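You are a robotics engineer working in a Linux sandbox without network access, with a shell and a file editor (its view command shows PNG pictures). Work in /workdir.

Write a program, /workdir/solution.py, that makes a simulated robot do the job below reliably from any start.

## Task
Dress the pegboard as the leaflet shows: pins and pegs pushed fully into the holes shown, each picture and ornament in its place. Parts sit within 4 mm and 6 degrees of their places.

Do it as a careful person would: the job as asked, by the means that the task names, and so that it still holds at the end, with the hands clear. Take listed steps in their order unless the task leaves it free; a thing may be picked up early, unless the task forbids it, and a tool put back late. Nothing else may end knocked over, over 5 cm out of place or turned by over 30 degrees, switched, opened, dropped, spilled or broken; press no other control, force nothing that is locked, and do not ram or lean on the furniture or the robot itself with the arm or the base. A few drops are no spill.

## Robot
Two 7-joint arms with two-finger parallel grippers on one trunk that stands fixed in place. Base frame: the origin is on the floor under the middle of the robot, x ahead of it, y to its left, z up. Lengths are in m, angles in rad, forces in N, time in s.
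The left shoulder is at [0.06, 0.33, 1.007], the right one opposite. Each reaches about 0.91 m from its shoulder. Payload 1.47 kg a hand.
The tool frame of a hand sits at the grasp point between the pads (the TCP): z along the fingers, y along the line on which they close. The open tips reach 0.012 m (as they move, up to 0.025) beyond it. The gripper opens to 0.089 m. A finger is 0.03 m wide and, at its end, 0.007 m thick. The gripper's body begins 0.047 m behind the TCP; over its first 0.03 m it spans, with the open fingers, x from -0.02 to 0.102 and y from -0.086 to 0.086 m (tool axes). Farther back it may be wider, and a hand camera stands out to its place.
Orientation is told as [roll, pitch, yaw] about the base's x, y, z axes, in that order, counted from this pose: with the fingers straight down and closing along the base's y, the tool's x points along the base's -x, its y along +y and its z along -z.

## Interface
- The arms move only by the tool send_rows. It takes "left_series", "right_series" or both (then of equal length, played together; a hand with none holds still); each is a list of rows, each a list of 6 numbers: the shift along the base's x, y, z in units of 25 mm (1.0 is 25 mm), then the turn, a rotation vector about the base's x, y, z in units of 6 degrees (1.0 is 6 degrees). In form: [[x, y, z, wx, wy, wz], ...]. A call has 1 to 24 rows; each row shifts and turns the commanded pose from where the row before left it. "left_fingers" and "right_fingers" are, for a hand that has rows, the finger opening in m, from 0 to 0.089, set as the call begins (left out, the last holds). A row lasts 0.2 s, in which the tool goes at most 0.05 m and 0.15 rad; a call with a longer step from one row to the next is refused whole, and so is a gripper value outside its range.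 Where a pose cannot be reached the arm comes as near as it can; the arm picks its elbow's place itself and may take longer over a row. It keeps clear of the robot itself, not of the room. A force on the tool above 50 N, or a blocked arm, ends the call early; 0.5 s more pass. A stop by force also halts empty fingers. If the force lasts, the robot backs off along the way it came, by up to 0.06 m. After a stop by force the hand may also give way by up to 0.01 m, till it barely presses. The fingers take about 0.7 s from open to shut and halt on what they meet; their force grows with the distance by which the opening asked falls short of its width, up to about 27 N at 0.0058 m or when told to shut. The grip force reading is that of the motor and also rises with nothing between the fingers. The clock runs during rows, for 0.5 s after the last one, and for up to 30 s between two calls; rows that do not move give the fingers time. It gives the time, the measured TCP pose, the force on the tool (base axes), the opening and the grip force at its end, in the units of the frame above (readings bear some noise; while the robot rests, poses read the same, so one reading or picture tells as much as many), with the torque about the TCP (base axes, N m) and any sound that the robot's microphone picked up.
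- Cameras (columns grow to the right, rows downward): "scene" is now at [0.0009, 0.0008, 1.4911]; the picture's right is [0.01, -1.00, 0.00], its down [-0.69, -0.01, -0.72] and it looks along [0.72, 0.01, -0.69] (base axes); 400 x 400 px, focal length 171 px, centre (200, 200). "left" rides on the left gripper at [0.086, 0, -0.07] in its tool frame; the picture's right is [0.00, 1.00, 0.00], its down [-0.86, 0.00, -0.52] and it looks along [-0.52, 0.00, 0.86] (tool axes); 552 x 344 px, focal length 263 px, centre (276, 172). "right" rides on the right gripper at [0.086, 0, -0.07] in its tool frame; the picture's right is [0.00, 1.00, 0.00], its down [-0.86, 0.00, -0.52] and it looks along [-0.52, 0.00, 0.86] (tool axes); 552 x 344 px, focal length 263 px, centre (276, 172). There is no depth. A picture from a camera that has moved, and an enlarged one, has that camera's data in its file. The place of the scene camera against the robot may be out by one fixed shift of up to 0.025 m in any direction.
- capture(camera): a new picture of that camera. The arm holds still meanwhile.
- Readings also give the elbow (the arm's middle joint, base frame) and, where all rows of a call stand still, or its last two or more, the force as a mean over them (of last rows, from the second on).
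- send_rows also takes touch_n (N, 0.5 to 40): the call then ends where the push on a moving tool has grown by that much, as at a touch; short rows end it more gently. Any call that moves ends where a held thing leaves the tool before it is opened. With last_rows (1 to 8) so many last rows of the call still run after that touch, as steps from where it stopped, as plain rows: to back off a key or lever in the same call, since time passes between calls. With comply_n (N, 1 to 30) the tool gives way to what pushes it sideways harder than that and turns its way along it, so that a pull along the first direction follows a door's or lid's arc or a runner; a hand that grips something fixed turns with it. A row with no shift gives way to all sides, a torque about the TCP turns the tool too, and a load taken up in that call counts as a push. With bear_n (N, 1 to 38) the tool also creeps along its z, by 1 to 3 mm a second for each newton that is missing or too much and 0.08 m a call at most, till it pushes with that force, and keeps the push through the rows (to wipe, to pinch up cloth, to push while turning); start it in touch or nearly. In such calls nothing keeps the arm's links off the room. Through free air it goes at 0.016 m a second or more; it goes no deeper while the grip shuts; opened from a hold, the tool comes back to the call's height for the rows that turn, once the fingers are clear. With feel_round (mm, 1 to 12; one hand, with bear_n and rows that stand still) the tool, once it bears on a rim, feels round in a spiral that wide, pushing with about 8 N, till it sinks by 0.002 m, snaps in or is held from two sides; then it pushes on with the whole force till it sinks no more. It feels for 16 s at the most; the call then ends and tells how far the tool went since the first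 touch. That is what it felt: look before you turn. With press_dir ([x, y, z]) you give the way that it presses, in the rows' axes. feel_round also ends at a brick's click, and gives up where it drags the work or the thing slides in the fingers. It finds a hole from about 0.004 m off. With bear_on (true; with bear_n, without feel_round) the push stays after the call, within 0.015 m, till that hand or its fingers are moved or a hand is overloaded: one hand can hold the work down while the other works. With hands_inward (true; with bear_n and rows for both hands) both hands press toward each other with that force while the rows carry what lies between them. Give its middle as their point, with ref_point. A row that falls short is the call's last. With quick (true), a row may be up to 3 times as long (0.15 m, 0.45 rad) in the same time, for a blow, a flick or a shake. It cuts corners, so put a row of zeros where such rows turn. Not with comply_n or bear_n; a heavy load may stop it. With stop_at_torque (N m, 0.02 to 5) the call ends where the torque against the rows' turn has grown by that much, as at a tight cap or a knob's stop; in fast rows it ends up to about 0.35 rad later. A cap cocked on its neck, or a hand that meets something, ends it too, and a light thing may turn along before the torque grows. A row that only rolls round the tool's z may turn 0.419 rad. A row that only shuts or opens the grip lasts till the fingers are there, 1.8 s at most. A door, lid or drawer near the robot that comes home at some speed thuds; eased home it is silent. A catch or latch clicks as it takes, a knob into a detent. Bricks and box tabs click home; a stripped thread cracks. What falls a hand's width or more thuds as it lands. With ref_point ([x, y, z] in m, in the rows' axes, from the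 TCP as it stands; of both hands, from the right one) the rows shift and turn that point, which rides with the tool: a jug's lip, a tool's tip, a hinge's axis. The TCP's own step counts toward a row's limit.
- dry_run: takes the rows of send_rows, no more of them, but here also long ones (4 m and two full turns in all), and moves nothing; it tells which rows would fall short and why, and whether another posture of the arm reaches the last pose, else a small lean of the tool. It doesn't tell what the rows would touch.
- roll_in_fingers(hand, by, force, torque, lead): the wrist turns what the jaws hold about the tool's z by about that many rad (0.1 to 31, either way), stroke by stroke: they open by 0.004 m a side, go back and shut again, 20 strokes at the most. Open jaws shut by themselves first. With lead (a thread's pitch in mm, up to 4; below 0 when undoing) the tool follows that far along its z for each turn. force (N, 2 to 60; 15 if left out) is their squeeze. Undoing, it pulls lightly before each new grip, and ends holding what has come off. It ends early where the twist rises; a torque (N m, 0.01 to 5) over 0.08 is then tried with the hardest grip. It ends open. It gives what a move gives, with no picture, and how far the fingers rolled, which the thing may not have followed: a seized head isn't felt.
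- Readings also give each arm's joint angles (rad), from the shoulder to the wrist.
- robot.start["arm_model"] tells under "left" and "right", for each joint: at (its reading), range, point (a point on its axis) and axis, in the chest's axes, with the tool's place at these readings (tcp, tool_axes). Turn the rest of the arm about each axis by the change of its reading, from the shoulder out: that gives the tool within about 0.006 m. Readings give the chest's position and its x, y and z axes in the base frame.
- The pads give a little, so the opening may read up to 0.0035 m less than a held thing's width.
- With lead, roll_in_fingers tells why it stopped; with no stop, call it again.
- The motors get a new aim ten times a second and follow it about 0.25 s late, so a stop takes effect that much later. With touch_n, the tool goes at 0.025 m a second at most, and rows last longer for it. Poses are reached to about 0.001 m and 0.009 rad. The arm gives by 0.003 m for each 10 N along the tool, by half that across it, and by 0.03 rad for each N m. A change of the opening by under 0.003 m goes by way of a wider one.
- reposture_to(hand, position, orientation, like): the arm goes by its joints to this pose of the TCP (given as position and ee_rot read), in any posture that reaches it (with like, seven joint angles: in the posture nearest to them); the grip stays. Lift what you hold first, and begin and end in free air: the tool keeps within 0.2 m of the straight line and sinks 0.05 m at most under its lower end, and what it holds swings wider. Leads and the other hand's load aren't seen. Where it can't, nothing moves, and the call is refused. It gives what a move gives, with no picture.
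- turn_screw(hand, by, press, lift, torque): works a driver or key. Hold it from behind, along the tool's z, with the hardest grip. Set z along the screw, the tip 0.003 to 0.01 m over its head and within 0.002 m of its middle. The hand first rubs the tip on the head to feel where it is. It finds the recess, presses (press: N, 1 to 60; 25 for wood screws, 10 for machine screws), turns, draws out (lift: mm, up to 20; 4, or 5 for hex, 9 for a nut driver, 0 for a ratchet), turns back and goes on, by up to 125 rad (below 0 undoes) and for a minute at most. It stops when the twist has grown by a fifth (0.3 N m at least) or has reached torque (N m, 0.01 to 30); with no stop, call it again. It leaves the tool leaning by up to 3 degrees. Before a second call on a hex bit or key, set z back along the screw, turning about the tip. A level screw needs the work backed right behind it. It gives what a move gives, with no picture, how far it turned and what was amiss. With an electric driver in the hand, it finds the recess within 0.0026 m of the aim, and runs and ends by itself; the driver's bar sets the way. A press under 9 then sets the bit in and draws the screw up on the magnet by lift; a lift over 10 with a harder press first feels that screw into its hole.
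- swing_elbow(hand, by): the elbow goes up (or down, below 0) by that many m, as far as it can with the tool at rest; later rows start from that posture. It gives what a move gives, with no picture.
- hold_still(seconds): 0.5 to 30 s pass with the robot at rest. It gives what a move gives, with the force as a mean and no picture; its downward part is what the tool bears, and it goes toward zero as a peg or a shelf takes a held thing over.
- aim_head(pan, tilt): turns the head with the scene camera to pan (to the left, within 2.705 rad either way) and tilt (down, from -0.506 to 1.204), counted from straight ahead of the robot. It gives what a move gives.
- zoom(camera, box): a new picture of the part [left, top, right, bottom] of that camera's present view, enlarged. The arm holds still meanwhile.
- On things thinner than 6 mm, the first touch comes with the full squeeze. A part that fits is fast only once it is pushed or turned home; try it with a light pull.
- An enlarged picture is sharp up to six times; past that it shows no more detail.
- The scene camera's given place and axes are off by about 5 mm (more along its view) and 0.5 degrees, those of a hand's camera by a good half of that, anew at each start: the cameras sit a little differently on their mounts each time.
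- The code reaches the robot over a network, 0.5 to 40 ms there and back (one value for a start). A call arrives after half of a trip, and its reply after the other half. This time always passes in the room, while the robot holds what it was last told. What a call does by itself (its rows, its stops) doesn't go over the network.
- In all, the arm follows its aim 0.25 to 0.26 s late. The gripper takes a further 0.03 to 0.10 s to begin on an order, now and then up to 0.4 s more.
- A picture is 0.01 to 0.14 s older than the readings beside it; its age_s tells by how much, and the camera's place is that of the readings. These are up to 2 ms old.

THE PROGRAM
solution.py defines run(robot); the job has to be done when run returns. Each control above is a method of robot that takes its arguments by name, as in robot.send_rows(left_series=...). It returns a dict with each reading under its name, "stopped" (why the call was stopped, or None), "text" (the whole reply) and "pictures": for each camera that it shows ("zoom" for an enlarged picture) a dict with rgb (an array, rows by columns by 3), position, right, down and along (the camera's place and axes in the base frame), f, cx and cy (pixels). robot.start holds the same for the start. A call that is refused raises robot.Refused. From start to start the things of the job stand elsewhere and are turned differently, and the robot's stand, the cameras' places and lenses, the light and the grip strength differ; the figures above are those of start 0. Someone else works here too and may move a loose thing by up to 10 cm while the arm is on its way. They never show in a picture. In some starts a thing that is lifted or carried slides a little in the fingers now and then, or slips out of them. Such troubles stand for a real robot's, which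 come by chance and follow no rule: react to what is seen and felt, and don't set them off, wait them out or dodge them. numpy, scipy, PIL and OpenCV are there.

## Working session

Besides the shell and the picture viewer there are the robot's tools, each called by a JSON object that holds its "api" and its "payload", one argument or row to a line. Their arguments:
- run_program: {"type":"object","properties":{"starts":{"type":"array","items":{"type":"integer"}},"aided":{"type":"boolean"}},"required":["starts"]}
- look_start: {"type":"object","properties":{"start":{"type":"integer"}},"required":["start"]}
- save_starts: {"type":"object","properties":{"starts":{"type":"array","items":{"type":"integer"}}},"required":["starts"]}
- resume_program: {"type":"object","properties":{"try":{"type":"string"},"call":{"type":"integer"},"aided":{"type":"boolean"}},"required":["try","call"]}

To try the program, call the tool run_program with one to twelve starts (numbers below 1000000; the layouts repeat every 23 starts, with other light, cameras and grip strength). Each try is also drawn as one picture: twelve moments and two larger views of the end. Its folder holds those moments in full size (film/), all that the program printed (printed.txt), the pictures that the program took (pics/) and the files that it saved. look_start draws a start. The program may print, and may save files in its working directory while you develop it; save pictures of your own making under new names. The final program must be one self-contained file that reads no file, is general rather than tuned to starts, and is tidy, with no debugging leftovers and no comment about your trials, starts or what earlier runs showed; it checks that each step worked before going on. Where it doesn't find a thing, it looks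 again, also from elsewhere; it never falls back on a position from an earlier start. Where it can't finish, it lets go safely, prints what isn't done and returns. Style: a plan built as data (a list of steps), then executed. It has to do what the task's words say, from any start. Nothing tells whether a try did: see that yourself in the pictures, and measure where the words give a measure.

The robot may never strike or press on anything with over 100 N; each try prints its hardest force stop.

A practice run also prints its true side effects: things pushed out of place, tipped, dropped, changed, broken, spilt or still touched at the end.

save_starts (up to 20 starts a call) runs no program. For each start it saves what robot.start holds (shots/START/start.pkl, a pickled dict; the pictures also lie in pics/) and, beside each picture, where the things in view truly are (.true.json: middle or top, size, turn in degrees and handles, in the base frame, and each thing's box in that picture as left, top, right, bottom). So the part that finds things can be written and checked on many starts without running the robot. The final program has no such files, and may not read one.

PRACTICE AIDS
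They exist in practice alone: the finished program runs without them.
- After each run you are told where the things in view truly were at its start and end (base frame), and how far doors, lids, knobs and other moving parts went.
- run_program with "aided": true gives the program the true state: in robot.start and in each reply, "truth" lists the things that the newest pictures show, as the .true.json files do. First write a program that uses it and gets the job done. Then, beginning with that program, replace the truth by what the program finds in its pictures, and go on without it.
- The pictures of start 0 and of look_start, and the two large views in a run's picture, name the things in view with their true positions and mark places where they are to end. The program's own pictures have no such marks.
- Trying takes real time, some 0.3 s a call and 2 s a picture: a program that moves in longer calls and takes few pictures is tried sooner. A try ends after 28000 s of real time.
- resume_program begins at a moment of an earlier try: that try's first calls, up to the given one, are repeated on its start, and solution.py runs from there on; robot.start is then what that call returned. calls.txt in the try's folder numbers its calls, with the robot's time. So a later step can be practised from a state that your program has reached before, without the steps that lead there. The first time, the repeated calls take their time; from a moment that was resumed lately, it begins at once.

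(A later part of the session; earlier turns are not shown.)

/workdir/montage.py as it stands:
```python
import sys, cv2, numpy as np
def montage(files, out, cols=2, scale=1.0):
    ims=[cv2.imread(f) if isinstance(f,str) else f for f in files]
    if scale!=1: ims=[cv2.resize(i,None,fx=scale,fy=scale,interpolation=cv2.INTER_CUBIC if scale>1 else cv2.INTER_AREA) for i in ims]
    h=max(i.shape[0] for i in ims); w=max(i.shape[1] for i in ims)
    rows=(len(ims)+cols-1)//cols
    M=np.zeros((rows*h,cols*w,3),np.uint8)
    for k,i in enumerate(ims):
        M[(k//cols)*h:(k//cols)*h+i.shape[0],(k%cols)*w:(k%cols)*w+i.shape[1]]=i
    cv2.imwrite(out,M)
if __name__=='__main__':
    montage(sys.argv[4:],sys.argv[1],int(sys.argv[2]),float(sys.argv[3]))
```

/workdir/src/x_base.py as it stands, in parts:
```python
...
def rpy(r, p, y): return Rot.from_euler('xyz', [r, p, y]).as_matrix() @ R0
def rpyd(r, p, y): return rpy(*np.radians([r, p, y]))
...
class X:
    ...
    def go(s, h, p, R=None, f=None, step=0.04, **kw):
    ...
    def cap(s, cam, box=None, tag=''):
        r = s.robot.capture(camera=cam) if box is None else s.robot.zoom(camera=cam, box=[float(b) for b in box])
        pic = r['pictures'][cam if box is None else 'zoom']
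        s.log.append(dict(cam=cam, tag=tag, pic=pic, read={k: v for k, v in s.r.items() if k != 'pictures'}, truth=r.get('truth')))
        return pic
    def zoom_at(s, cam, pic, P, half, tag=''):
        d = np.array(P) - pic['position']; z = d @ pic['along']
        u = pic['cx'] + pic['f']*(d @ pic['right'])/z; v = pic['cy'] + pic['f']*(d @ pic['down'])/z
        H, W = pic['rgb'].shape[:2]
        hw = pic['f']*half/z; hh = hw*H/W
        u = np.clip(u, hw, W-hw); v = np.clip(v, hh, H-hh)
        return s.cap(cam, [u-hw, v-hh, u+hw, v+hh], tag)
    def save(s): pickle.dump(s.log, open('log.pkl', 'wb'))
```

View /workdir/v/a.png

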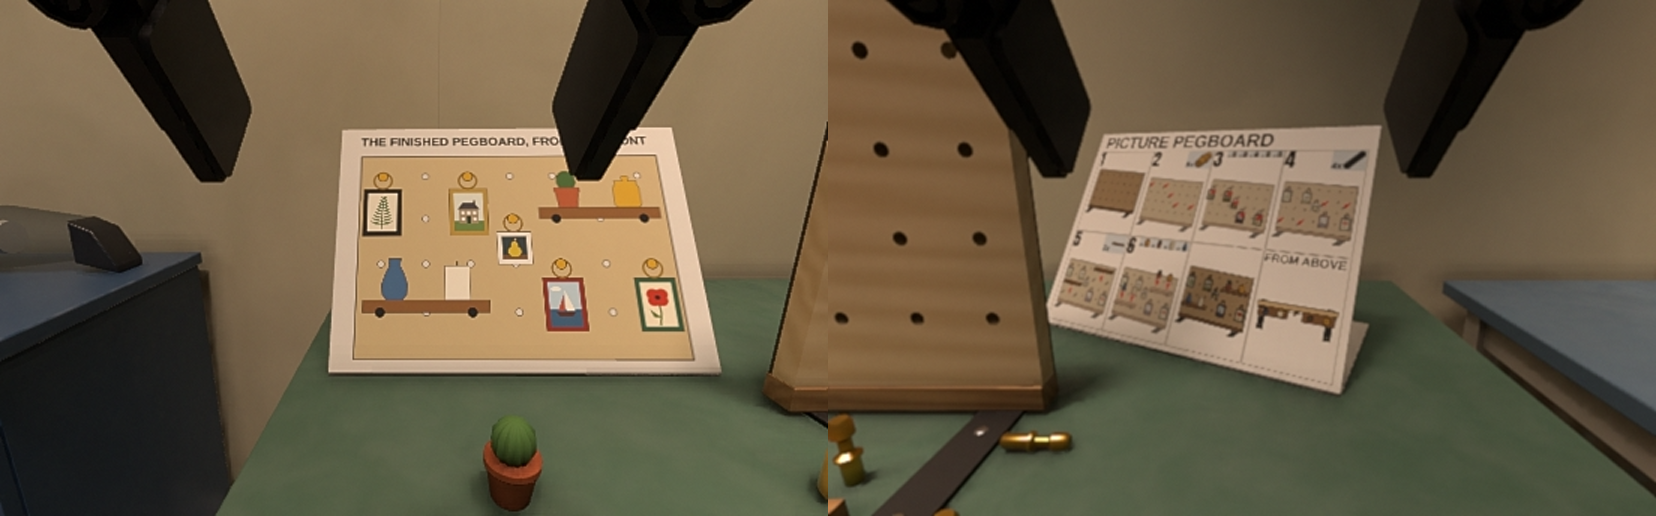

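```bash
cd /workdir; cat src/x_base.py > solution.py; cat >> solution.py <<'EOF'
def run(robot):
    x = X(robot)
    x.go('left', [0.62, 0.48, 1.03], rpyd(0, -35, 0))
    x.go('right', [0.72, -0.50, 0.98], rpyd(0, -40, -12))
    x.cap('left'); x.cap('right')
    x.cap('left', [100,60,420,260])
    for v in (110, 190):
        for u in (190, 300):
            x.cap('left', [u-70, v-44, u+70, v+44])
    for v in (70, 150, 230):
        for u in (130, 240, 350):
            x.cap('right', [u-70, v-44, u+70, v+44])
    x.go('right', [0.70, -0.30, 0.88], rpyd(0, -10, 0))
    p = x.cap('right')
    x.zoom_at('right', p, [0.761,-0.314,0.748], 0.05)
    x.zoom_at('right', p, [0.727,-0.199,0.766], 0.06)
    x.go('right', [0.50, -0.15, 0.95], rpyd(0, -40, 0))
    x.go('right', [0.44, -0.15, 0.83], rpyd(0, -50, 0))
    p = x.cap('right')
    x.zoom_at('right', p, [0.55,-0.147,0.749], 0.11)
    x.zoom_at('right', p, [0.55,-0.08,0.749], 0.04)
    x.go('left', [0.45, 0.30, 0.95], rpyd(0, -40, 0))
    x.go('left', [0.44, 0.30, 0.83], rpyd(0, -50, 0))
    p = x.cap('left')
    x.zoom_at('left', p, [0.60,0.26,0.749], 0.07)
    x.zoom_at('left', p, [0.623,0.473,0.77], 0.07)
    x.save()
EOF
```

```text
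(no output)
```

{"api": "run_program", "payload": {
  "starts": [2]
}}

```text
start 2: the program ran to its end; ended at 19 s after 32 calls; force stops 0; side effects: none; picture: runs/006_start2/film.png
truly, at the start (base frame, m): black shelf peg middle [0.592, -0.298, 0.794], turned -87.0 degrees; black shelf peg middle [0.595, -0.346, 0.794], turned -87.0 degrees; black shelf peg middle [0.597, -0.394, 0.794], turned -87.0 degrees; black shelf peg middle [0.6, -0.441, 0.794], turned -87.0 degrees; little oak shelf middle [0.579, -0.147, 0.749], turned -88.0 degrees; little oak shelf middle [0.662, -0.138, 0.749], turned -86.0 degrees; brass picture pin middle [0.727, -0.199, 0.766], turned -90.0 degrees; black-framed fern miniature middle [0.603, 0.26, 0.748], turned -95.0 degrees; brass picture pin middle [0.561, -0.513, 0.766], turned -174.0 degrees; gold-framed house miniature middle [0.581, 0.099, 0.748], turned -87.0 degrees; brass picture pin middle [0.663, -0.314, 0.748], turned -1.0 degrees; white-framed pear miniature middle [0.576, 0.02, 0.748], turned -92.0 degrees; brass picture pin middle [0.761, -0.314, 0.748], turned -179.0 degrees; red-framed boat miniature middle [0.598, 0.359, 0.748], turned -108.0 degrees; brass picture pin middle [0.65, -0.328, 0.766], turned 112.0 degrees; green-framed poppy miniature middle [0.601, 0.175, 0.748], turned -90.0 degrees
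truly, at the end (base frame, m): black shelf peg middle [0.592, -0.298, 0.794], turned -87.0 degrees; black shelf peg middle [0.595, -0.346, 0.794], turned -87.0 degrees; black shelf peg middle [0.597, -0.394, 0.794], turned -87.0 degrees; black shelf peg middle [0.6, -0.441, 0.794], turned -87.0 degrees; little oak shelf middle [0.579, -0.147, 0.749], turned -88.0 degrees; little oak shelf middle [0.662, -0.138, 0.749], turned -86.0 degrees; brass picture pin middle [0.727, -0.199, 0.766], turned -90.0 degrees; black-framed fern miniature middle [0.603, 0.26, 0.748], turned -95.0 degrees; gold-framed house miniature middle [0.581, 0.099, 0.748], turned -87.0 degrees; white-framed pear miniature middle [0.576, 0.02, 0.748], turned -92.0 degrees; brass picture pin middle [0.761, -0.314, 0.748], turned -179.0 degrees; red-framed boat miniature middle [0.598, 0.359, 0.748], turned -108.0 degrees; green-framed poppy miniature middle [0.601, 0.175, 0.748], turned -90.0 degrees; little blue vase middle [0.623, 0.473, 0.77], turned 92.0 degrees; little cream candle middle [0.785, -0.058, 0.764], turned 69.0 degrees; little potted cactus middle [0.722, 0.429, 0.77], turned -176.0 degrees
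left err mm [-0.1 -1.5  0.9] deg 0.11 q [1.288, -0.449, -1.48, 2.103, -0.545, 0.524, -3.065] F [-0.3, 0.5, -0.2] w 0.0889
right err mm [ 1.3 -0.4  0.5] deg 0.1 q [1.946, -0.634, -2.059, 1.794, -1.075, 0.471, -2.492] F [-0.1, -0.2, 0.1] w 0.0889
right err mm [-2.7 -0.4  1.9] deg 0.12 q [2.409, -0.843, -2.061, 1.573, -0.878, 1.059, -2.604] F [-0.8, -0.4, -0.4] w 0.0889
right err mm [ 0.3  2.4 -1.4] deg 0.2 q [1.377, -0.365, -0.916, 2.51, -1.33, 0.552, -1.656] F [0.2, -0.7, -0.2] w 0.0889
right err mm [-1.8 -0.9 -1.5] deg 0.29 q [1.433, -0.075, -0.89, 2.702, -2.168, 0.55, -0.576] F [0.4, 0.3, -0.4] w 0.0889
left err mm [-1.   1.3  0.2] deg 0.41 q [0.532, -0.67, -0.607, 2.855, -1.192, 0.323, -2.18] F [0.0, -0.1, 0.3] w 0.0889
left err mm [ 1.1  0.3 -2.8] deg 0.41 q [1.114, -0.377, -1.183, 2.826, -2.714, 0.463, -0.689] F [0.7, 0.8, 0.4] w 0.0889
```

```bash
cd /workdir; python3 - <<'EOF'
import pickle, cv2, numpy as np
from montage import montage
L=pickle.load(open('runs/006_start2/log.pkl','rb'))
ims=[cv2.rotate(l['pic']['rgb'][:,:,::-1].copy(),cv2.ROTATE_180) for l in L]
montage(ims[:7][::-1],'v/a.png',2,1.2)
montage(ims[7:16][::-1],'v/b.png',3,1.1)
montage(ims[16:],'v/c.png',3,1.1)
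EOF
```

```text
(no output)
```

View /workdir/v/b.png

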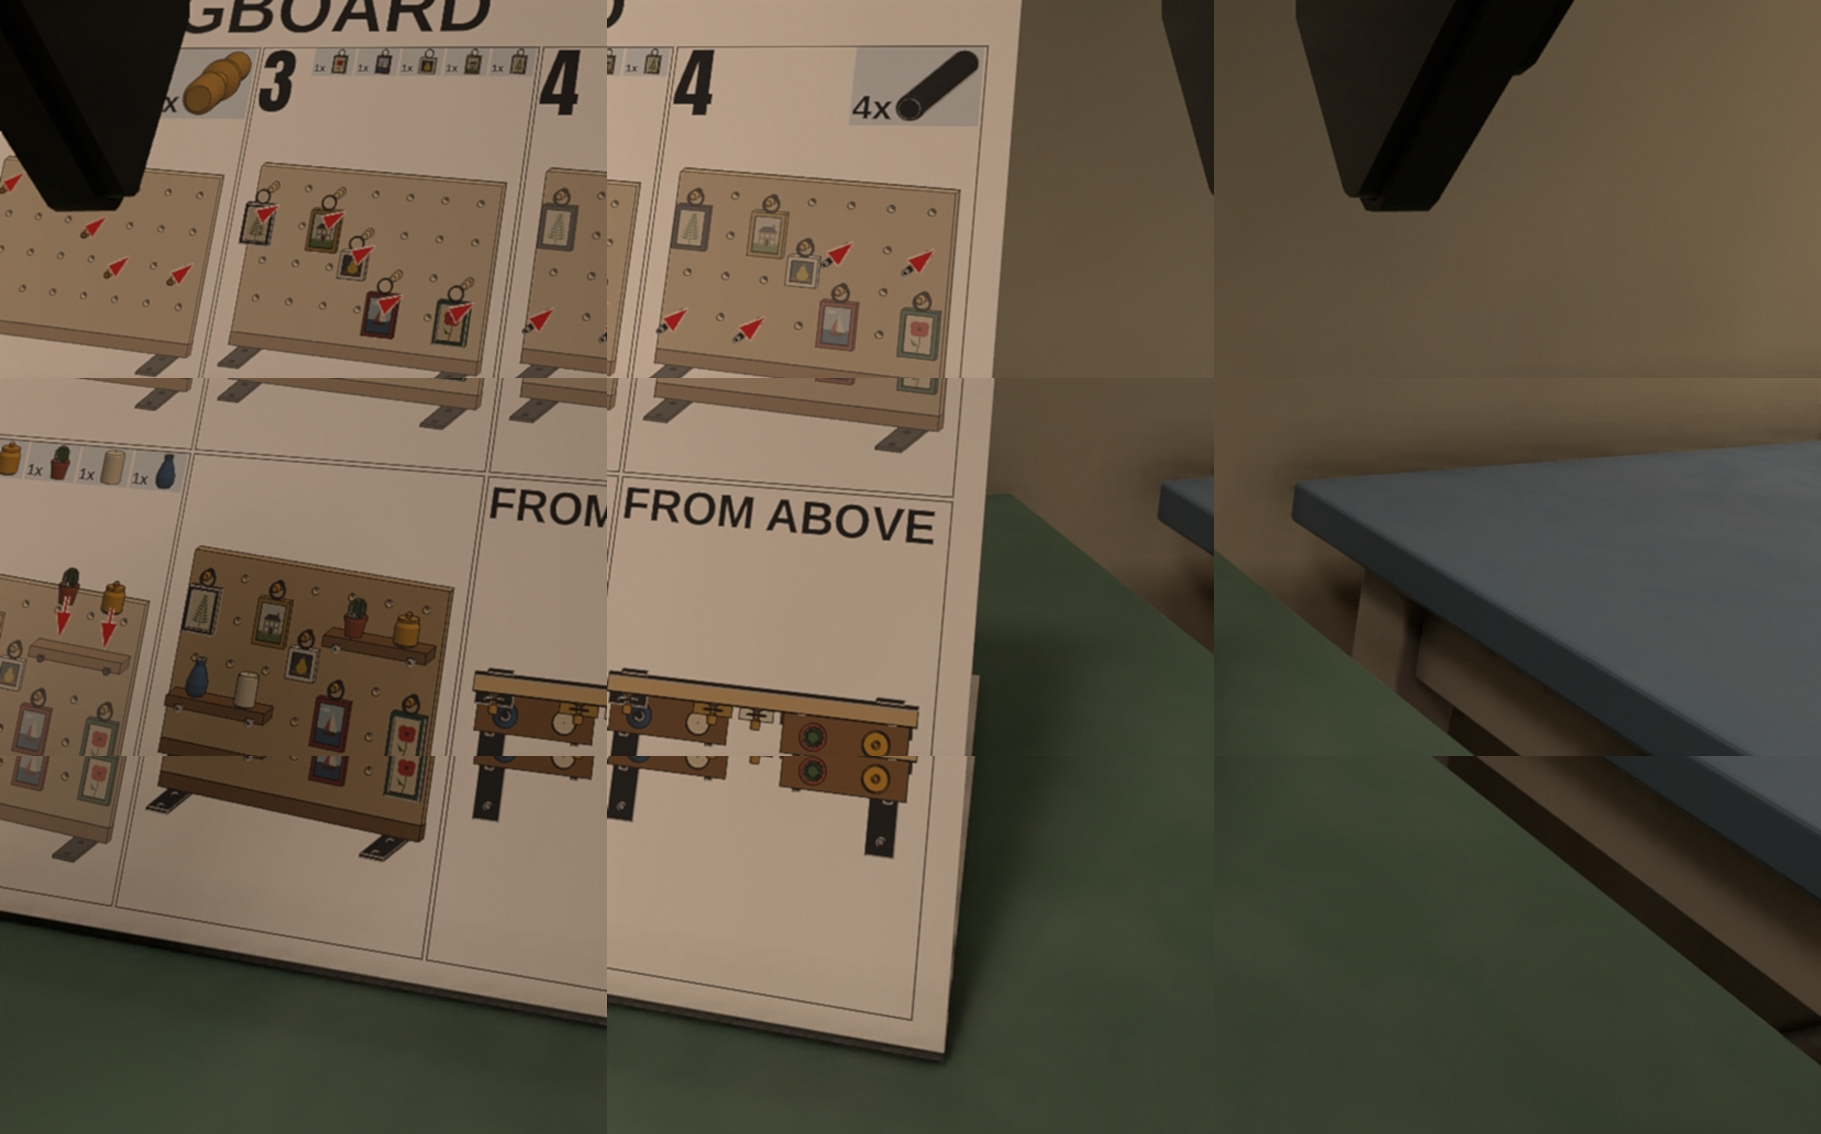

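View /workdir/v/c.png

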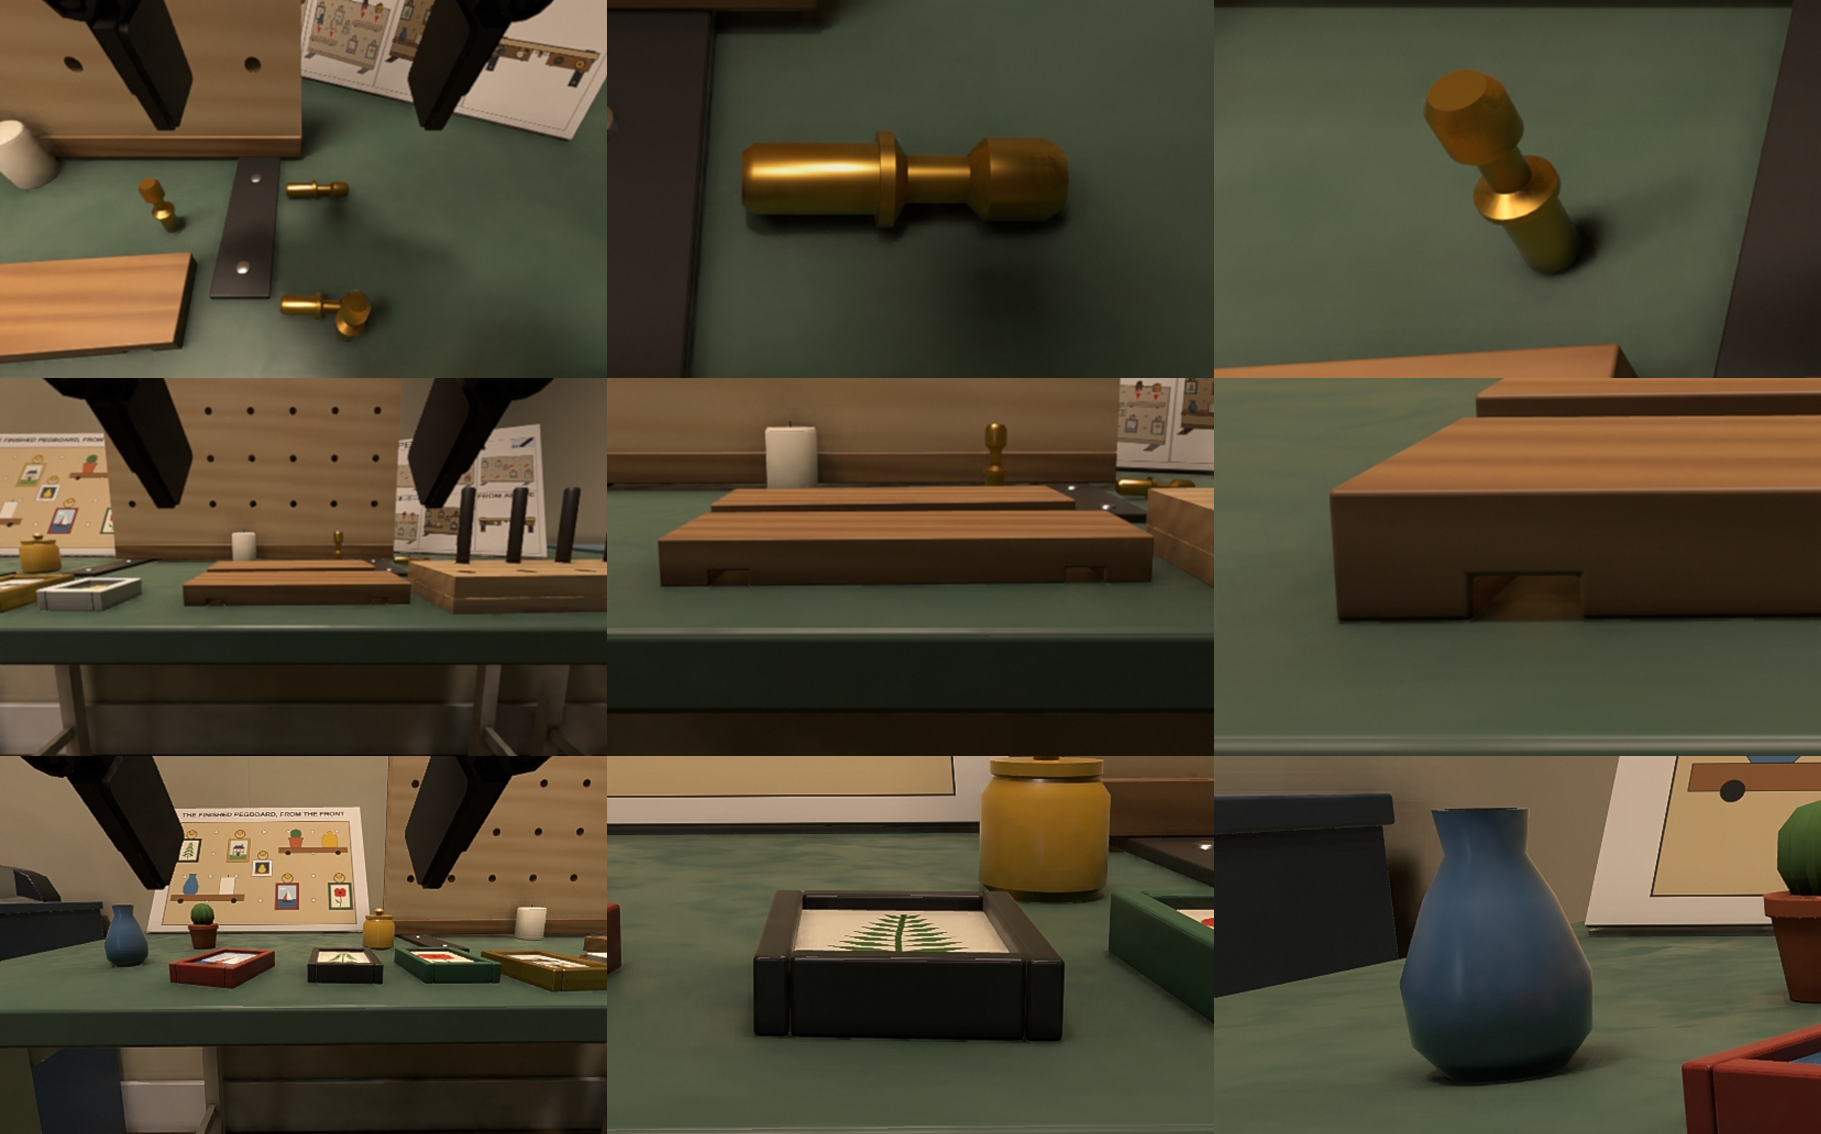

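```bash
cd /workdir; python3 - <<'EOF'
import pickle, cv2, numpy as np
from montage import montage
L=pickle.load(open('runs/006_start2/log.pkl','rb'))
# stitch zooms at 4x into a canvas in the base camera's pixel frame
base=L[0]['pic']
S=4
can=cv2.resize(base['rgb'],None,fx=S,fy=S,interpolation=cv2.INTER_CUBIC)
for l in L[2:7]:
    p=l['pic']; k=base['f']*S/p['f']
    A=np.array([[k,0,base['cx']*S-k*p['cx']+0.5*k-0.5],[0,k,base['cy']*S-k*p['cy']+0.5*k-0.5]])
    w=cv2.warpAffine(p['rgb'],A,can.shape[1::-1],flags=cv2.INTER_CUBIC)
    m=cv2.warpAffine(np.ones(p['rgb'].shape[:2],np.uint8),A,can.shape[1::-1],flags=cv2.INTER_NEAREST)
    m=cv2.erode(m,np.ones((5,5)))
    can[m>0]=w[m>0]
can=cv2.rotate(can,cv2.ROTATE_180)
cv2.imwrite('v/front.png',can[:,:,::-1])
cv2.imwrite('v/a.png',can[200:1100,600:1900,::-1])
EOF
```

```text
(no output)
```

View /workdir/v/a.png

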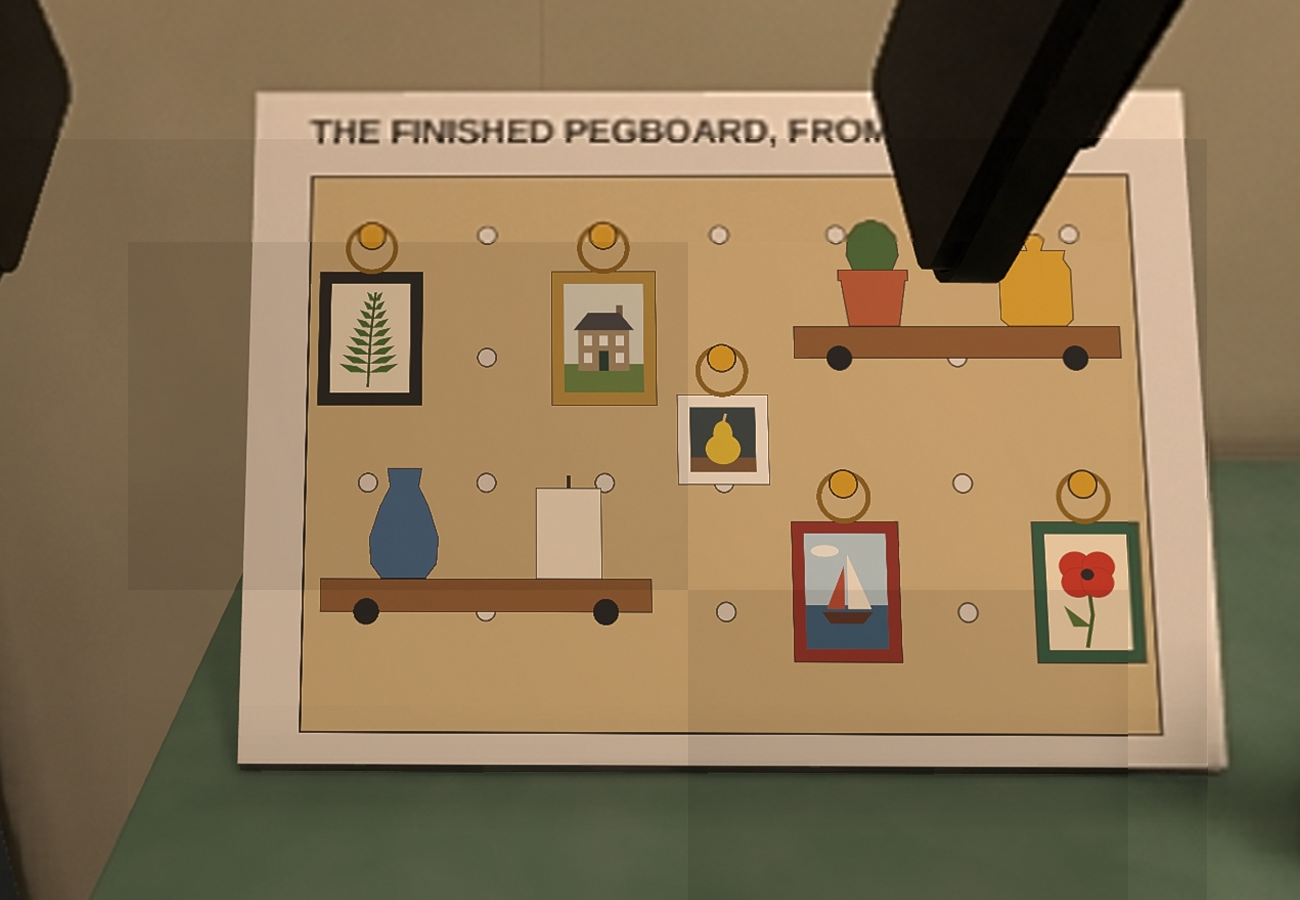

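```bash
cd /workdir; cat src/x_base.py > solution.py; cat >> solution.py <<'EOF'
def run(robot):
    x = X(robot)
    x.go('left', [0.35, 0.45, 1.15], rpyd(0, 0, 0))
    x.go('right', [0.74, -0.56, 0.93], rpyd(0, -42, -12))
    p = x.cap('right')
    for P in ([0.97,-0.63,0.81],[0.97,-0.58,0.81]):
        x.zoom_at('right', p, P, 0.075)
    x.go('right', [0.60, -0.30, 1.0], rpyd(0, -45, 0))
    for P, a in (([0.55, -0.06, 0.98], (0,-50,0)), ([0.55, -0.22, 1.02], (0,-45,20)), ([0.55, 0.05, 1.0], (0,-45,-10)), ([0.68, -0.1, 1.0], (0,-55,0))):
        x.go('right', P, rpyd(*a))
        p = x.cap('right', tag='board')
    x.zoom_at('right', p, [0.83,-0.1,0.93], 0.04)
    x.save()
EOF
```

```text
(no output)
```

{"api": "run_program", "payload": {
  "starts": [2]
}}

```text
start 2: the program ran to its end; ended at 16 s after 15 calls; force stops 0; side effects: none; picture: runs/007_start2/film.png
truly, at the start (base frame, m): black shelf peg middle [0.592, -0.298, 0.794], turned -87.0 degrees; black shelf peg middle [0.595, -0.346, 0.794], turned -87.0 degrees; black shelf peg middle [0.597, -0.394, 0.794], turned -87.0 degrees; black shelf peg middle [0.6, -0.441, 0.794], turned -87.0 degrees; little oak shelf middle [0.579, -0.147, 0.749], turned -88.0 degrees; little oak shelf middle [0.662, -0.138, 0.749], turned -86.0 degrees; brass picture pin middle [0.727, -0.199, 0.766], turned -90.0 degrees; black-framed fern miniature middle [0.603, 0.26, 0.748], turned -95.0 degrees; brass picture pin middle [0.561, -0.513, 0.766], turned -174.0 degrees; gold-framed house miniature middle [0.581, 0.099, 0.748], turned -87.0 degrees; brass picture pin middle [0.663, -0.314, 0.748], turned -1.0 degrees; white-framed pear miniature middle [0.576, 0.02, 0.748], turned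 -92.0 degrees; brass picture pin middle [0.761, -0.314, 0.748], turned -179.0 degrees; red-framed boat miniature middle [0.598, 0.359, 0.748], turned -108.0 degrees; brass picture pin middle [0.65, -0.328, 0.766], turned 112.0 degrees; green-framed poppy miniature middle [0.601, 0.175, 0.748], turned -90.0 degrees
truly, at the end (base frame, m): black shelf peg middle [0.592, -0.298, 0.794], turned -87.0 degrees; black shelf peg middle [0.595, -0.346, 0.794], turned -87.0 degrees; black shelf peg middle [0.597, -0.394, 0.794], turned -87.0 degrees; black shelf peg middle [0.6, -0.441, 0.794], turned -87.0 degrees; little oak shelf middle [0.579, -0.147, 0.749], turned -88.0 degrees; little oak shelf middle [0.662, -0.138, 0.749], turned -86.0 degrees; brass picture pin middle [0.727, -0.199, 0.766], turned -90.0 degrees; black-framed fern miniature middle [0.603, 0.26, 0.748], turned -95.0 degrees; brass picture pin middle [0.561, -0.513, 0.766], turned -174.0 degrees; gold-framed house miniature middle [0.581, 0.099, 0.748], turned -87.0 degrees; brass picture pin middle [0.663, -0.314, 0.748], turned -1.0 degrees; white-framed pear miniature middle [0.576, 0.02, 0.748], turned -92.0 degrees; brass picture pin middle [0.761, -0.314, 0.748], turned -179.0 degrees; red-framed boat miniature middle [0.598, 0.359, 0.748], turned -108.0 degrees; brass picture pin middle [0.65, -0.328, 0.766], turned 112.0 degrees; green-framed poppy miniature middle [0.601, 0.175, 0.748], turned -90.0 degrees
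left err mm [ 2.1 -2.6 -0.7] deg 0.13 q [0.757, -0.754, -0.654, 1.955, -0.44, 1.803, -3.004] F [0.4, -1.3, 1.0] w 0.0889
right err mm [-1.8 -0.9  0.8] deg 0.19 q [1.965, -0.833, -2.135, 1.674, -1.244, 0.421, -2.503] F [0.5, -0.1, 0.2] w 0.0889
right err mm [ 0.1  1.2 -1.9] deg 0.21 q [1.243, -0.318, -1.23, 2.354, -1.227, 0.246, -2.122] F [-0.4, -1.0, 0.4] w 0.0889
right err mm [-0.7  1.6  2.2] deg 0.56 q [1.3, -0.023, -0.724, 2.26, -1.36, 0.456, -1.417] F [0.0, -0.3, -0.2] w 0.0889
right err mm [-2.   0.4 -2.2] deg 0.43 q [1.297, -0.632, -1.121, 2.47, -1.175, 0.354, -2.459] F [0.6, 0.4, -0.3] w 0.0889
right err mm [ 2.7 -1.9  1.5] deg 0.39 q [1.48, 0.298, -0.738, 1.878, -0.705, 0.7, -1.684] F [0.6, -0.5, 0.9] w 0.0889
right err mm [ 3.1  1.2 -1.4] deg 0.44 q [1.169, 0.391, -0.941, 1.974, -1.009, 0.028, -1.728] F [0.1, 0.3, 0.3] w 0.0889
```

```bash
cd /workdir; python3 - <<'EOF'
import pickle, cv2, numpy as np
from montage import montage
L=pickle.load(open('runs/007_start2/log.pkl','rb'))
ims=[cv2.rotate(l['pic']['rgb'][:,:,::-1].copy(),cv2.ROTATE_180) for l in L]
montage(ims,'v/a.png',3,1.0)
EOF
```

```text
(no output)
```

View /workdir/v/a.png

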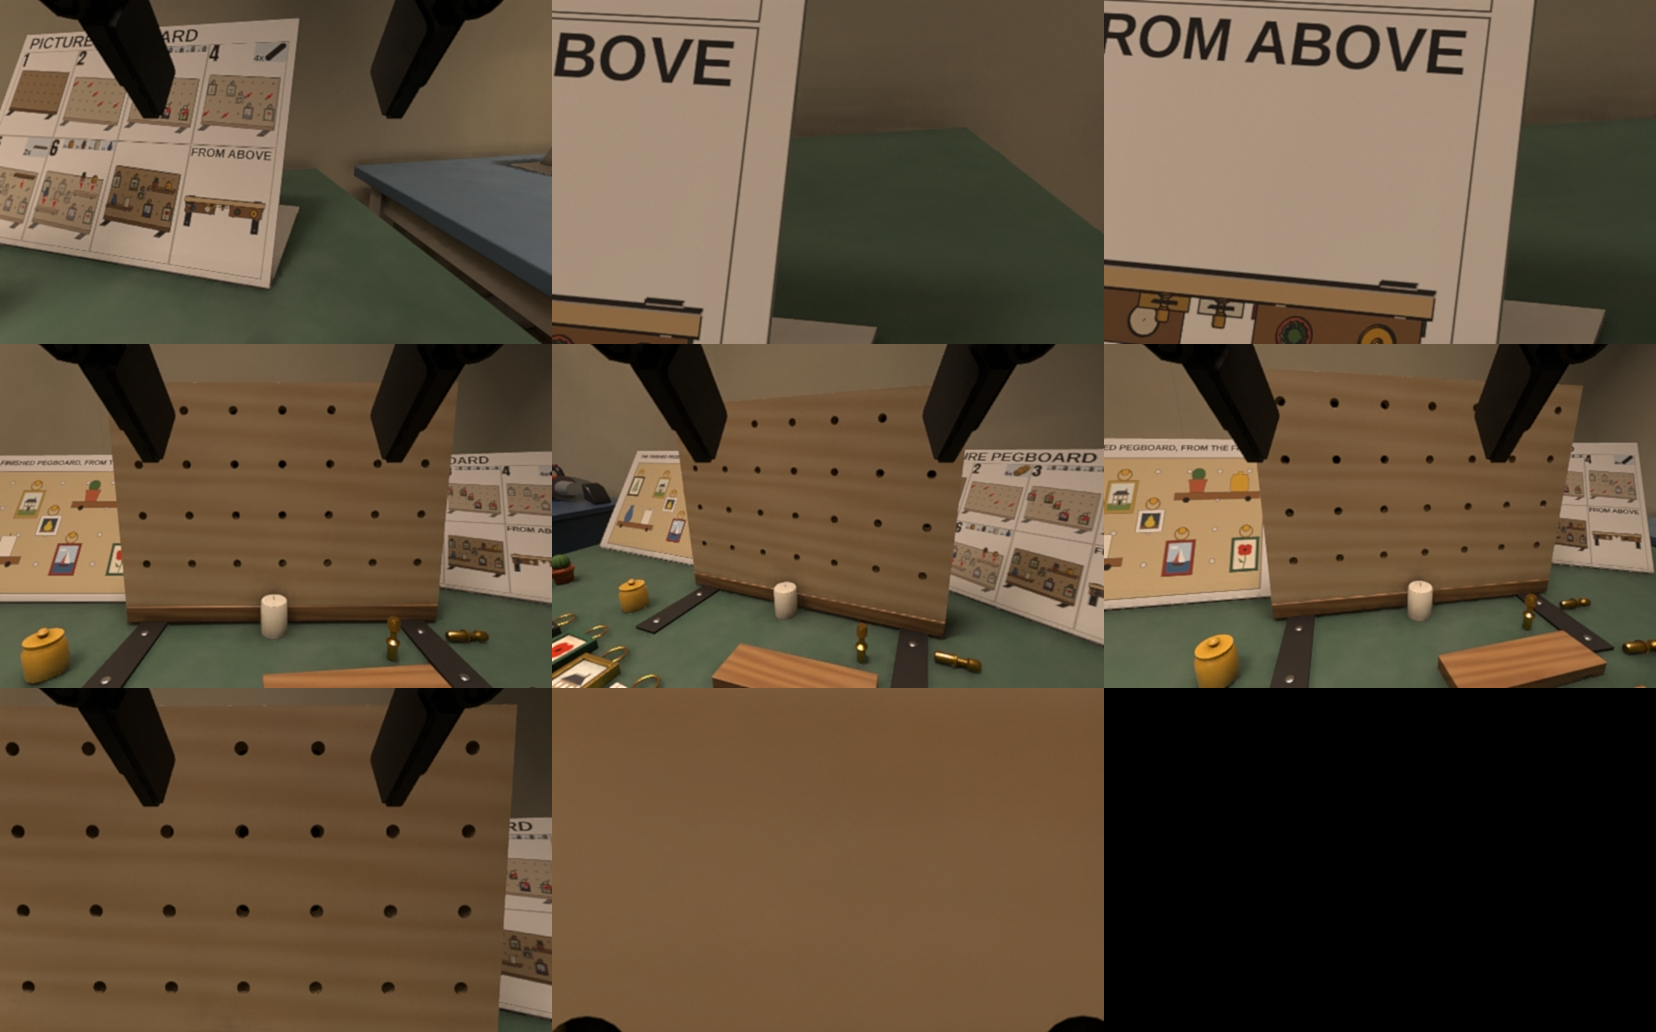

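```bash
cd /workdir; cat > t_board.py <<'EOF'
import pickle, cv2, numpy as np
from scipy.optimize import least_squares
from scipy.spatial.transform import Rotation as Rot
L=pickle.load(open('runs/007_start2/log.pkl','rb'))
V=[l for l in L if l['tag']=='board']
def blobs(rgb):
    g=rgb[:,:,0].astype(np.float32)
    bg=cv2.medianBlur(rgb[:,:,0],41).astype(np.float32)
    d=1-g/np.maximum(bg,20)
    n,lab,st,c=cv2.connectedComponentsWithStats((d>0.3).astype(np.uint8))
    out=[]
    for i in range(1,n):
        x,y,w,h,a=st[i]
        if a<12 or a>400 or max(w,h)>2*min(w,h) or a<0.6*w*h: continue
        m=cv2.dilate((lab==i).astype(np.uint8),np.ones((3,3)))>0
        wt=np.clip((d-0.1)/0.4,0,1)*m
        yy,xx=np.nonzero(m)
        out.append([(wt[yy,xx]*xx).sum()/wt.sum()+.5,(wt[yy,xx]*yy).sum()/wt.sum()+.5,np.sqrt(wt.sum()/np.pi)])
    return np.array(out)
def holes(p):
    R=Rot.from_euler('xyz',p[3:6]).as_matrix()
    return np.array([p[:3]+R@[0,-(c-3)*p[6],-(r-3)*p[7]] for r in range(4) for c in range(7)])
def proj(pic,P,c=np.zeros(8)):
    A=np.array([pic['right'],pic['down'],pic['along']])
    q=(P-pic['position'])@A.T
    q=Rot.from_rotvec(c[3:6]).apply(q-c[:3])
    xy=q[:,:2]/q[:,2:]
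    xy=xy*(1+c[7]*(xy**2).sum(1,keepdims=True))
    return xy*pic['f']*(1+c[6])+[pic['cx'],pic['cy']]
B=[blobs(v['pic']['rgb']) for v in V]
best=None
for x in np.arange(.78,.9,.005):
  for y in np.arange(-.12,.02,.005):
    for z in np.arange(.79,.87,.005):
        p=np.array([x,y,z,0,0,0,.065,.07]); H=holes(p); s=0
        for v,b in zip(V,B):
            d=np.linalg.norm(proj(v['pic'],H)[:,None]-b[None,:,:2],axis=2).min(1); s+=np.exp(-(d/5)**2).sum()
        if best is None or s>best[0]: best=(s,p)
print(best); p=best[1]
for free in (0,6,8):
  x0=np.r_[p,np.zeros(free)]
  for it in range(3):
    full=lambda x:np.r_[x[8:],np.zeros(16-len(x))]
    M=[]
    for v,b in zip(V,B):
        D=np.linalg.norm(proj(v['pic'],holes(x0),full(x0))[:,None]-b[None,:,:2],axis=2)
        i=np.nonzero(D.min(1)<(8 if it==0 else 2))[0]; M.append((i,b[D.argmin(1)[i],:2]))
    f=lambda x:np.concatenate([(proj(v['pic'],holes(x)[i],full(x))-uv).ravel() for v,(i,uv) in zip(V,M)])
    r=least_squares(f,x0,loss='soft_l1',f_scale=.3,x_scale=.001); x0=r.x
  print(free,np.round(x0,5),np.sqrt(np.mean(r.fun**2)),len(r.fun)//2)
print(np.median(B[3][:,2]), V[3]['pic']['f'], V[3]['pic']['position'])
from src.x_base import rpy
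for v in V:
    R=rpy(*v['read']['right_ee_rot']); t=np.array(v['read']['right_position']); pic=v['pic']
    print(np.round(R.T@(pic['position']-t),4), np.round(R.T@pic['along'],4), np.round(R.T@pic['right'],4))
EOF
python3 t_board.py
```

```text
(np.float64(82.09860027888635), array([ 0.805, -0.07 ,  0.835,  0.   ,  0.   ,  0.   ,  0.065,  0.07 ]))
0 [ 8.0614e-01 -6.9080e-02  8.3726e-01  4.9000e-04 -2.9000e-03 -3.2500e-03
  6.5100e-02  7.0050e-02] 0.4581760654696654 100
6 [ 8.0606e-01 -6.7080e-02  8.4172e-01  1.6500e-03 -4.5000e-03 -7.2200e-03
  6.5140e-02  7.0040e-02  4.3100e-03  3.5200e-03 -7.9000e-04  2.6400e-03
  7.0300e-03 -1.5100e-03] 0.27699147189288337 100
8 [ 8.0588e-01 -6.7110e-02  8.4266e-01  1.7100e-03 -4.0500e-03 -6.9700e-03
  6.5160e-02  7.0060e-02  4.2300e-03  4.5500e-03 -6.2000e-04  2.3000e-03
  6.8900e-03 -1.5500e-03 -1.6900e-03 -4.1000e-04] 0.27697225079569077 100
6.52039909362793 263.4 [ 0.5763 -0.1006  0.9679]
[ 0.0869 -0.0003 -0.0704] [-0.517   0.0011  0.8561] [ 4.e-04  1.e+00 -1.e-03]
[ 0.0868 -0.0004 -0.0703] [-5.169e-01  3.000e-04  8.561e-01] [ 4.e-04  1.e+00 -2.e-04]
[ 0.0867 -0.0009 -0.0701] [-5.172e-01  4.000e-04  8.559e-01] [1.e-03 1.e+00 2.e-04]
[ 0.0864 -0.001  -0.0699] [-0.518  -0.0024  0.8554] [-0.0019  1.      0.0017]
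```

```bash
cd /workdir; python3 - <<'EOF'
import cv2, numpy as np, pickle
im=cv2.imread('v/a.png')
im=cv2.imread('v/front.png')[200:1100,600:1900]
pts={(1,0):(487,235),(3,0):(719,235),(6,0):(1069,234),(1,1):(487,357),(0,2):(368,482),(1,2):(486,483),(5,2):(962,483),(3,3):(726,612),(5,3):(968,612),(4,1):(839,358),(6,1):(1075,358),(0,3):(365,611),(2,3):(606,612)}
src=np.float32(list(pts.values())); dst=np.float32([((c-3)*65,r*70) for c,r in pts])
H,_=cv2.findHomography(src,dst); print(np.round(cv2.perspectiveTransform(src[None],H)[0]-dst,1).T)
def m(u,v): return np.round(cv2.perspectiveTransform(np.float32([[[u,v]]]),H)[0,0],1)
for n,p in dict(boardTL=(313,177),boardBR=(1162,734),vaseL=(369.5,541),vaseR=(438.5,541),vasetopL=(388,468),vasetopR=(422,468),vasebotL=(381,578),vasebotR=(426,578),candL=(536,488),candR=(601,488),wick=(568.5,476),shelfTL=(320.5,579),shelfBR=(652,612),sh2TL=(793.5,326),sh2BR=(1121,358),potL=(837.5,270),potR=(907.5,270),potbL=(849,326),potbR=(901,326),cactop=(871,220),jarL=(1000,316),jarR=(1073.5,316),jartop=(1035,234),jarlid=(1064,251),houseTL=(551.5,271.5),houseBR=(657,405),ringL=(577,247),ringR=(629.5,247),ringtop=(603,222),pearTL=(677.5,395),pearBR=(769.5,484)).items(): print(n,m(*p))
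# from-above panel
L=pickle.load(open('runs/006_start2/log.pkl','rb'))
base=L[1]['pic']; S=4
can=cv2.resize(base['rgb'],None,fx=S,fy=S,interpolation=cv2.INTER_CUBIC)
for l in L[7:16]:
    p=l['pic']; k=base['f']*S/p['f']
    A=np.array([[k,0,base['cx']*S-k*p['cx']+0.5*k-0.5],[0,k,base['cy']*S-k*p['cy']+0.5*k-0.5]])
    w=cv2.warpAffine(p['rgb'],A,can.shape[1::-1],flags=cv2.INTER_CUBIC)
    mm=cv2.erode(cv2.warpAffine(np.ones(p['rgb'].shape[:2],np.uint8),A,can.shape[1::-1],flags=cv2.INTER_NEAREST),np.ones((5,5)))
    can[mm>0]=w[mm>0]
can=cv2.rotate(can,cv2.ROTATE_180)[:,:,::-1]
cv2.imwrite('v/steps.png',can)
cv2.imwrite('v/a.png',cv2.resize(can[680:1300,850:1400],None,fx=1.8,fy=1.8,interpolation=cv2.INTER_CUBIC))
EOF
```

```text
[[-0.1 -0.1  0.2  0.2  0.2 -0.  -0.2 -0.1  0.2 -0.1 -0.1 -0.3  0.2]
 [ 0.   0.1 -0.3 -0.2 -0.3  0.2 -0.2  0.1 -0.2  0.3  0.3  0.   0.2]]
boardTL [-228.7  -33.9]
boardBR [230.3 274. ]
vaseL [-193.4  172.1]
vaseR [-155.8  172. ]
vasetopL [-183.9  131.9]
vasetopR [-165.2  131.9]
vasebotL [-186.9  192.2]
vasebotR [-162.4  192.1]
candL [-102.6  142.9]
candR [-67.1 142.8]
wick [-84.8 136.2]
shelfTL [-219.8  192.8]
shelfBR [-40.  210.2]
sh2TL [40.3 52.2]
sh2BR [220.1  70.3]
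potL [65.6 20.3]
potR [104.5  20.3]
potbL [71.  52.2]
potbR [99.8 52.2]
cactop [85.1 -8.5]
jarL [154.7  46.6]
jarR [195.3  46.6]
jartop [176.3  -0.3]
jarlid [191.9   9.5]
houseTL [-94.   21.1]
houseBR [-35.9  96.8]
ringL [-79.6   7. ]
ringR [-50.2   7. ]
ringtop [-65.   -7.5]
pearTL [-24.6  91.1]
pearBR [ 25.  140.5]
```

View /workdir/v/a.png

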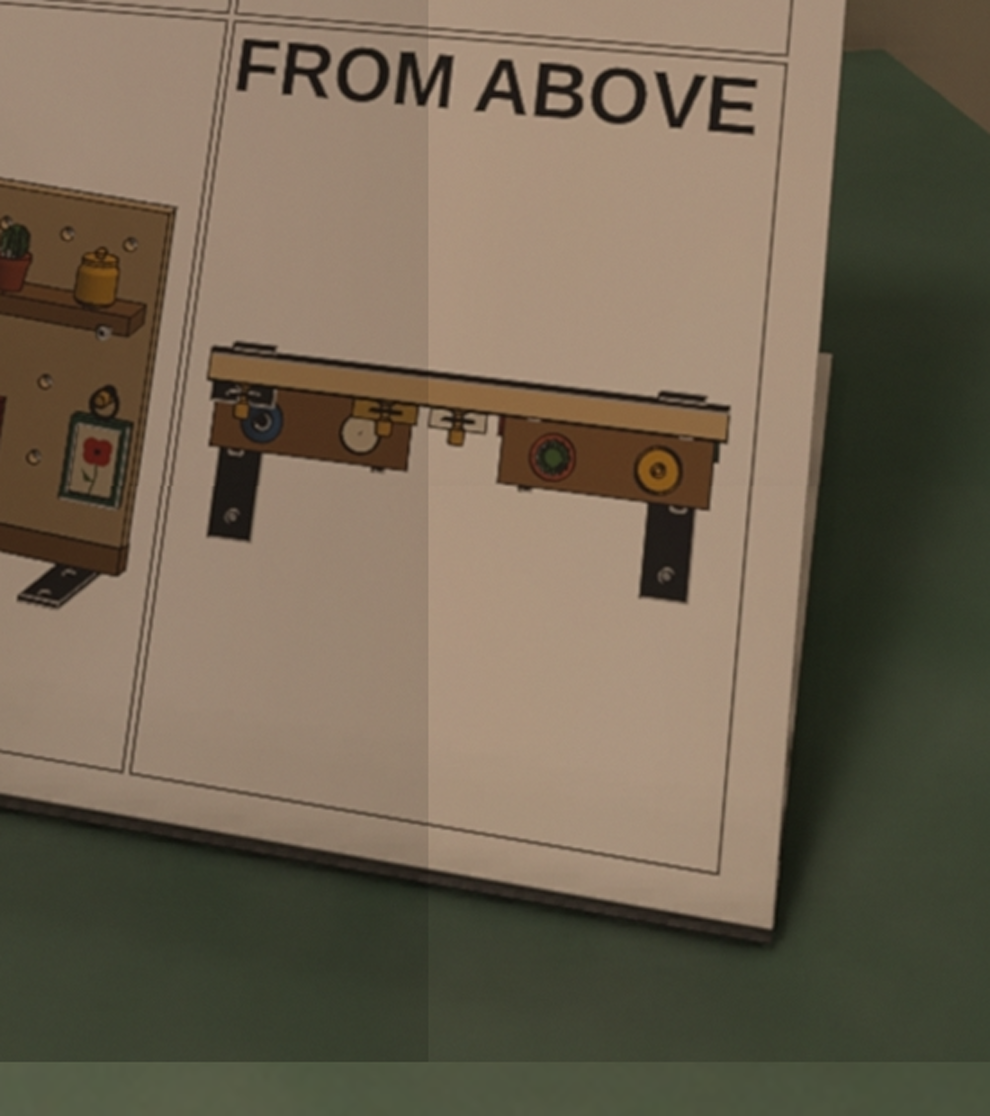

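```bash
cd /workdir; python3 - <<'EOF'
import cv2, numpy as np, pickle
from scipy.optimize import least_squares
from scipy.spatial.transform import Rotation as Rot
im=cv2.imread('v/a.png')
f=263.4*4*1.8; cx=(276*4-850)*1.8; cy=(172*4-680)*1.8
L=pickle.load(open('runs/006_start2/log.pkl','rb')); f=L[1]['pic']['f']*4*1.8
c=np.array([(234,20),(787,63),(719,874),(130,773)],float)
def pr(x,P):
    q=Rot.from_rotvec(x[:3]).apply(P)+x[3:6]; return q[:,:2]/q[:,2:]*f+[cx,cy]
rect=lambda h:np.array([[0,0,0],[1,0,0],[1,h,0],[0,h,0.]])
r=least_squares(lambda x:(pr(x,rect(x[6]))-c).ravel(),[0,0,0,-.5,0,3,1.4]); print(r.x,r.fun)
h=r.x[6]; W=1500
H=cv2.getPerspectiveTransform(np.float32(c),np.float32(rect(h)[:,:2]*W))
o=cv2.warpPerspective(im,H,(W,int(W*h)),flags=cv2.INTER_CUBIC)
o=np.clip(o*1.6,0,255).astype(np.uint8)
cv2.imwrite('v/b.png',o[850:1500])
EOF
```

```text
[-0.19339732  0.21265961  0.09479403 -0.40808233  0.01027737  3.46728378
  1.31216369] [-0.00641634  0.02135262  0.03269084 -0.01800697 -0.02651393 -0.01589048
  0.00190865  0.0150547 ]
```

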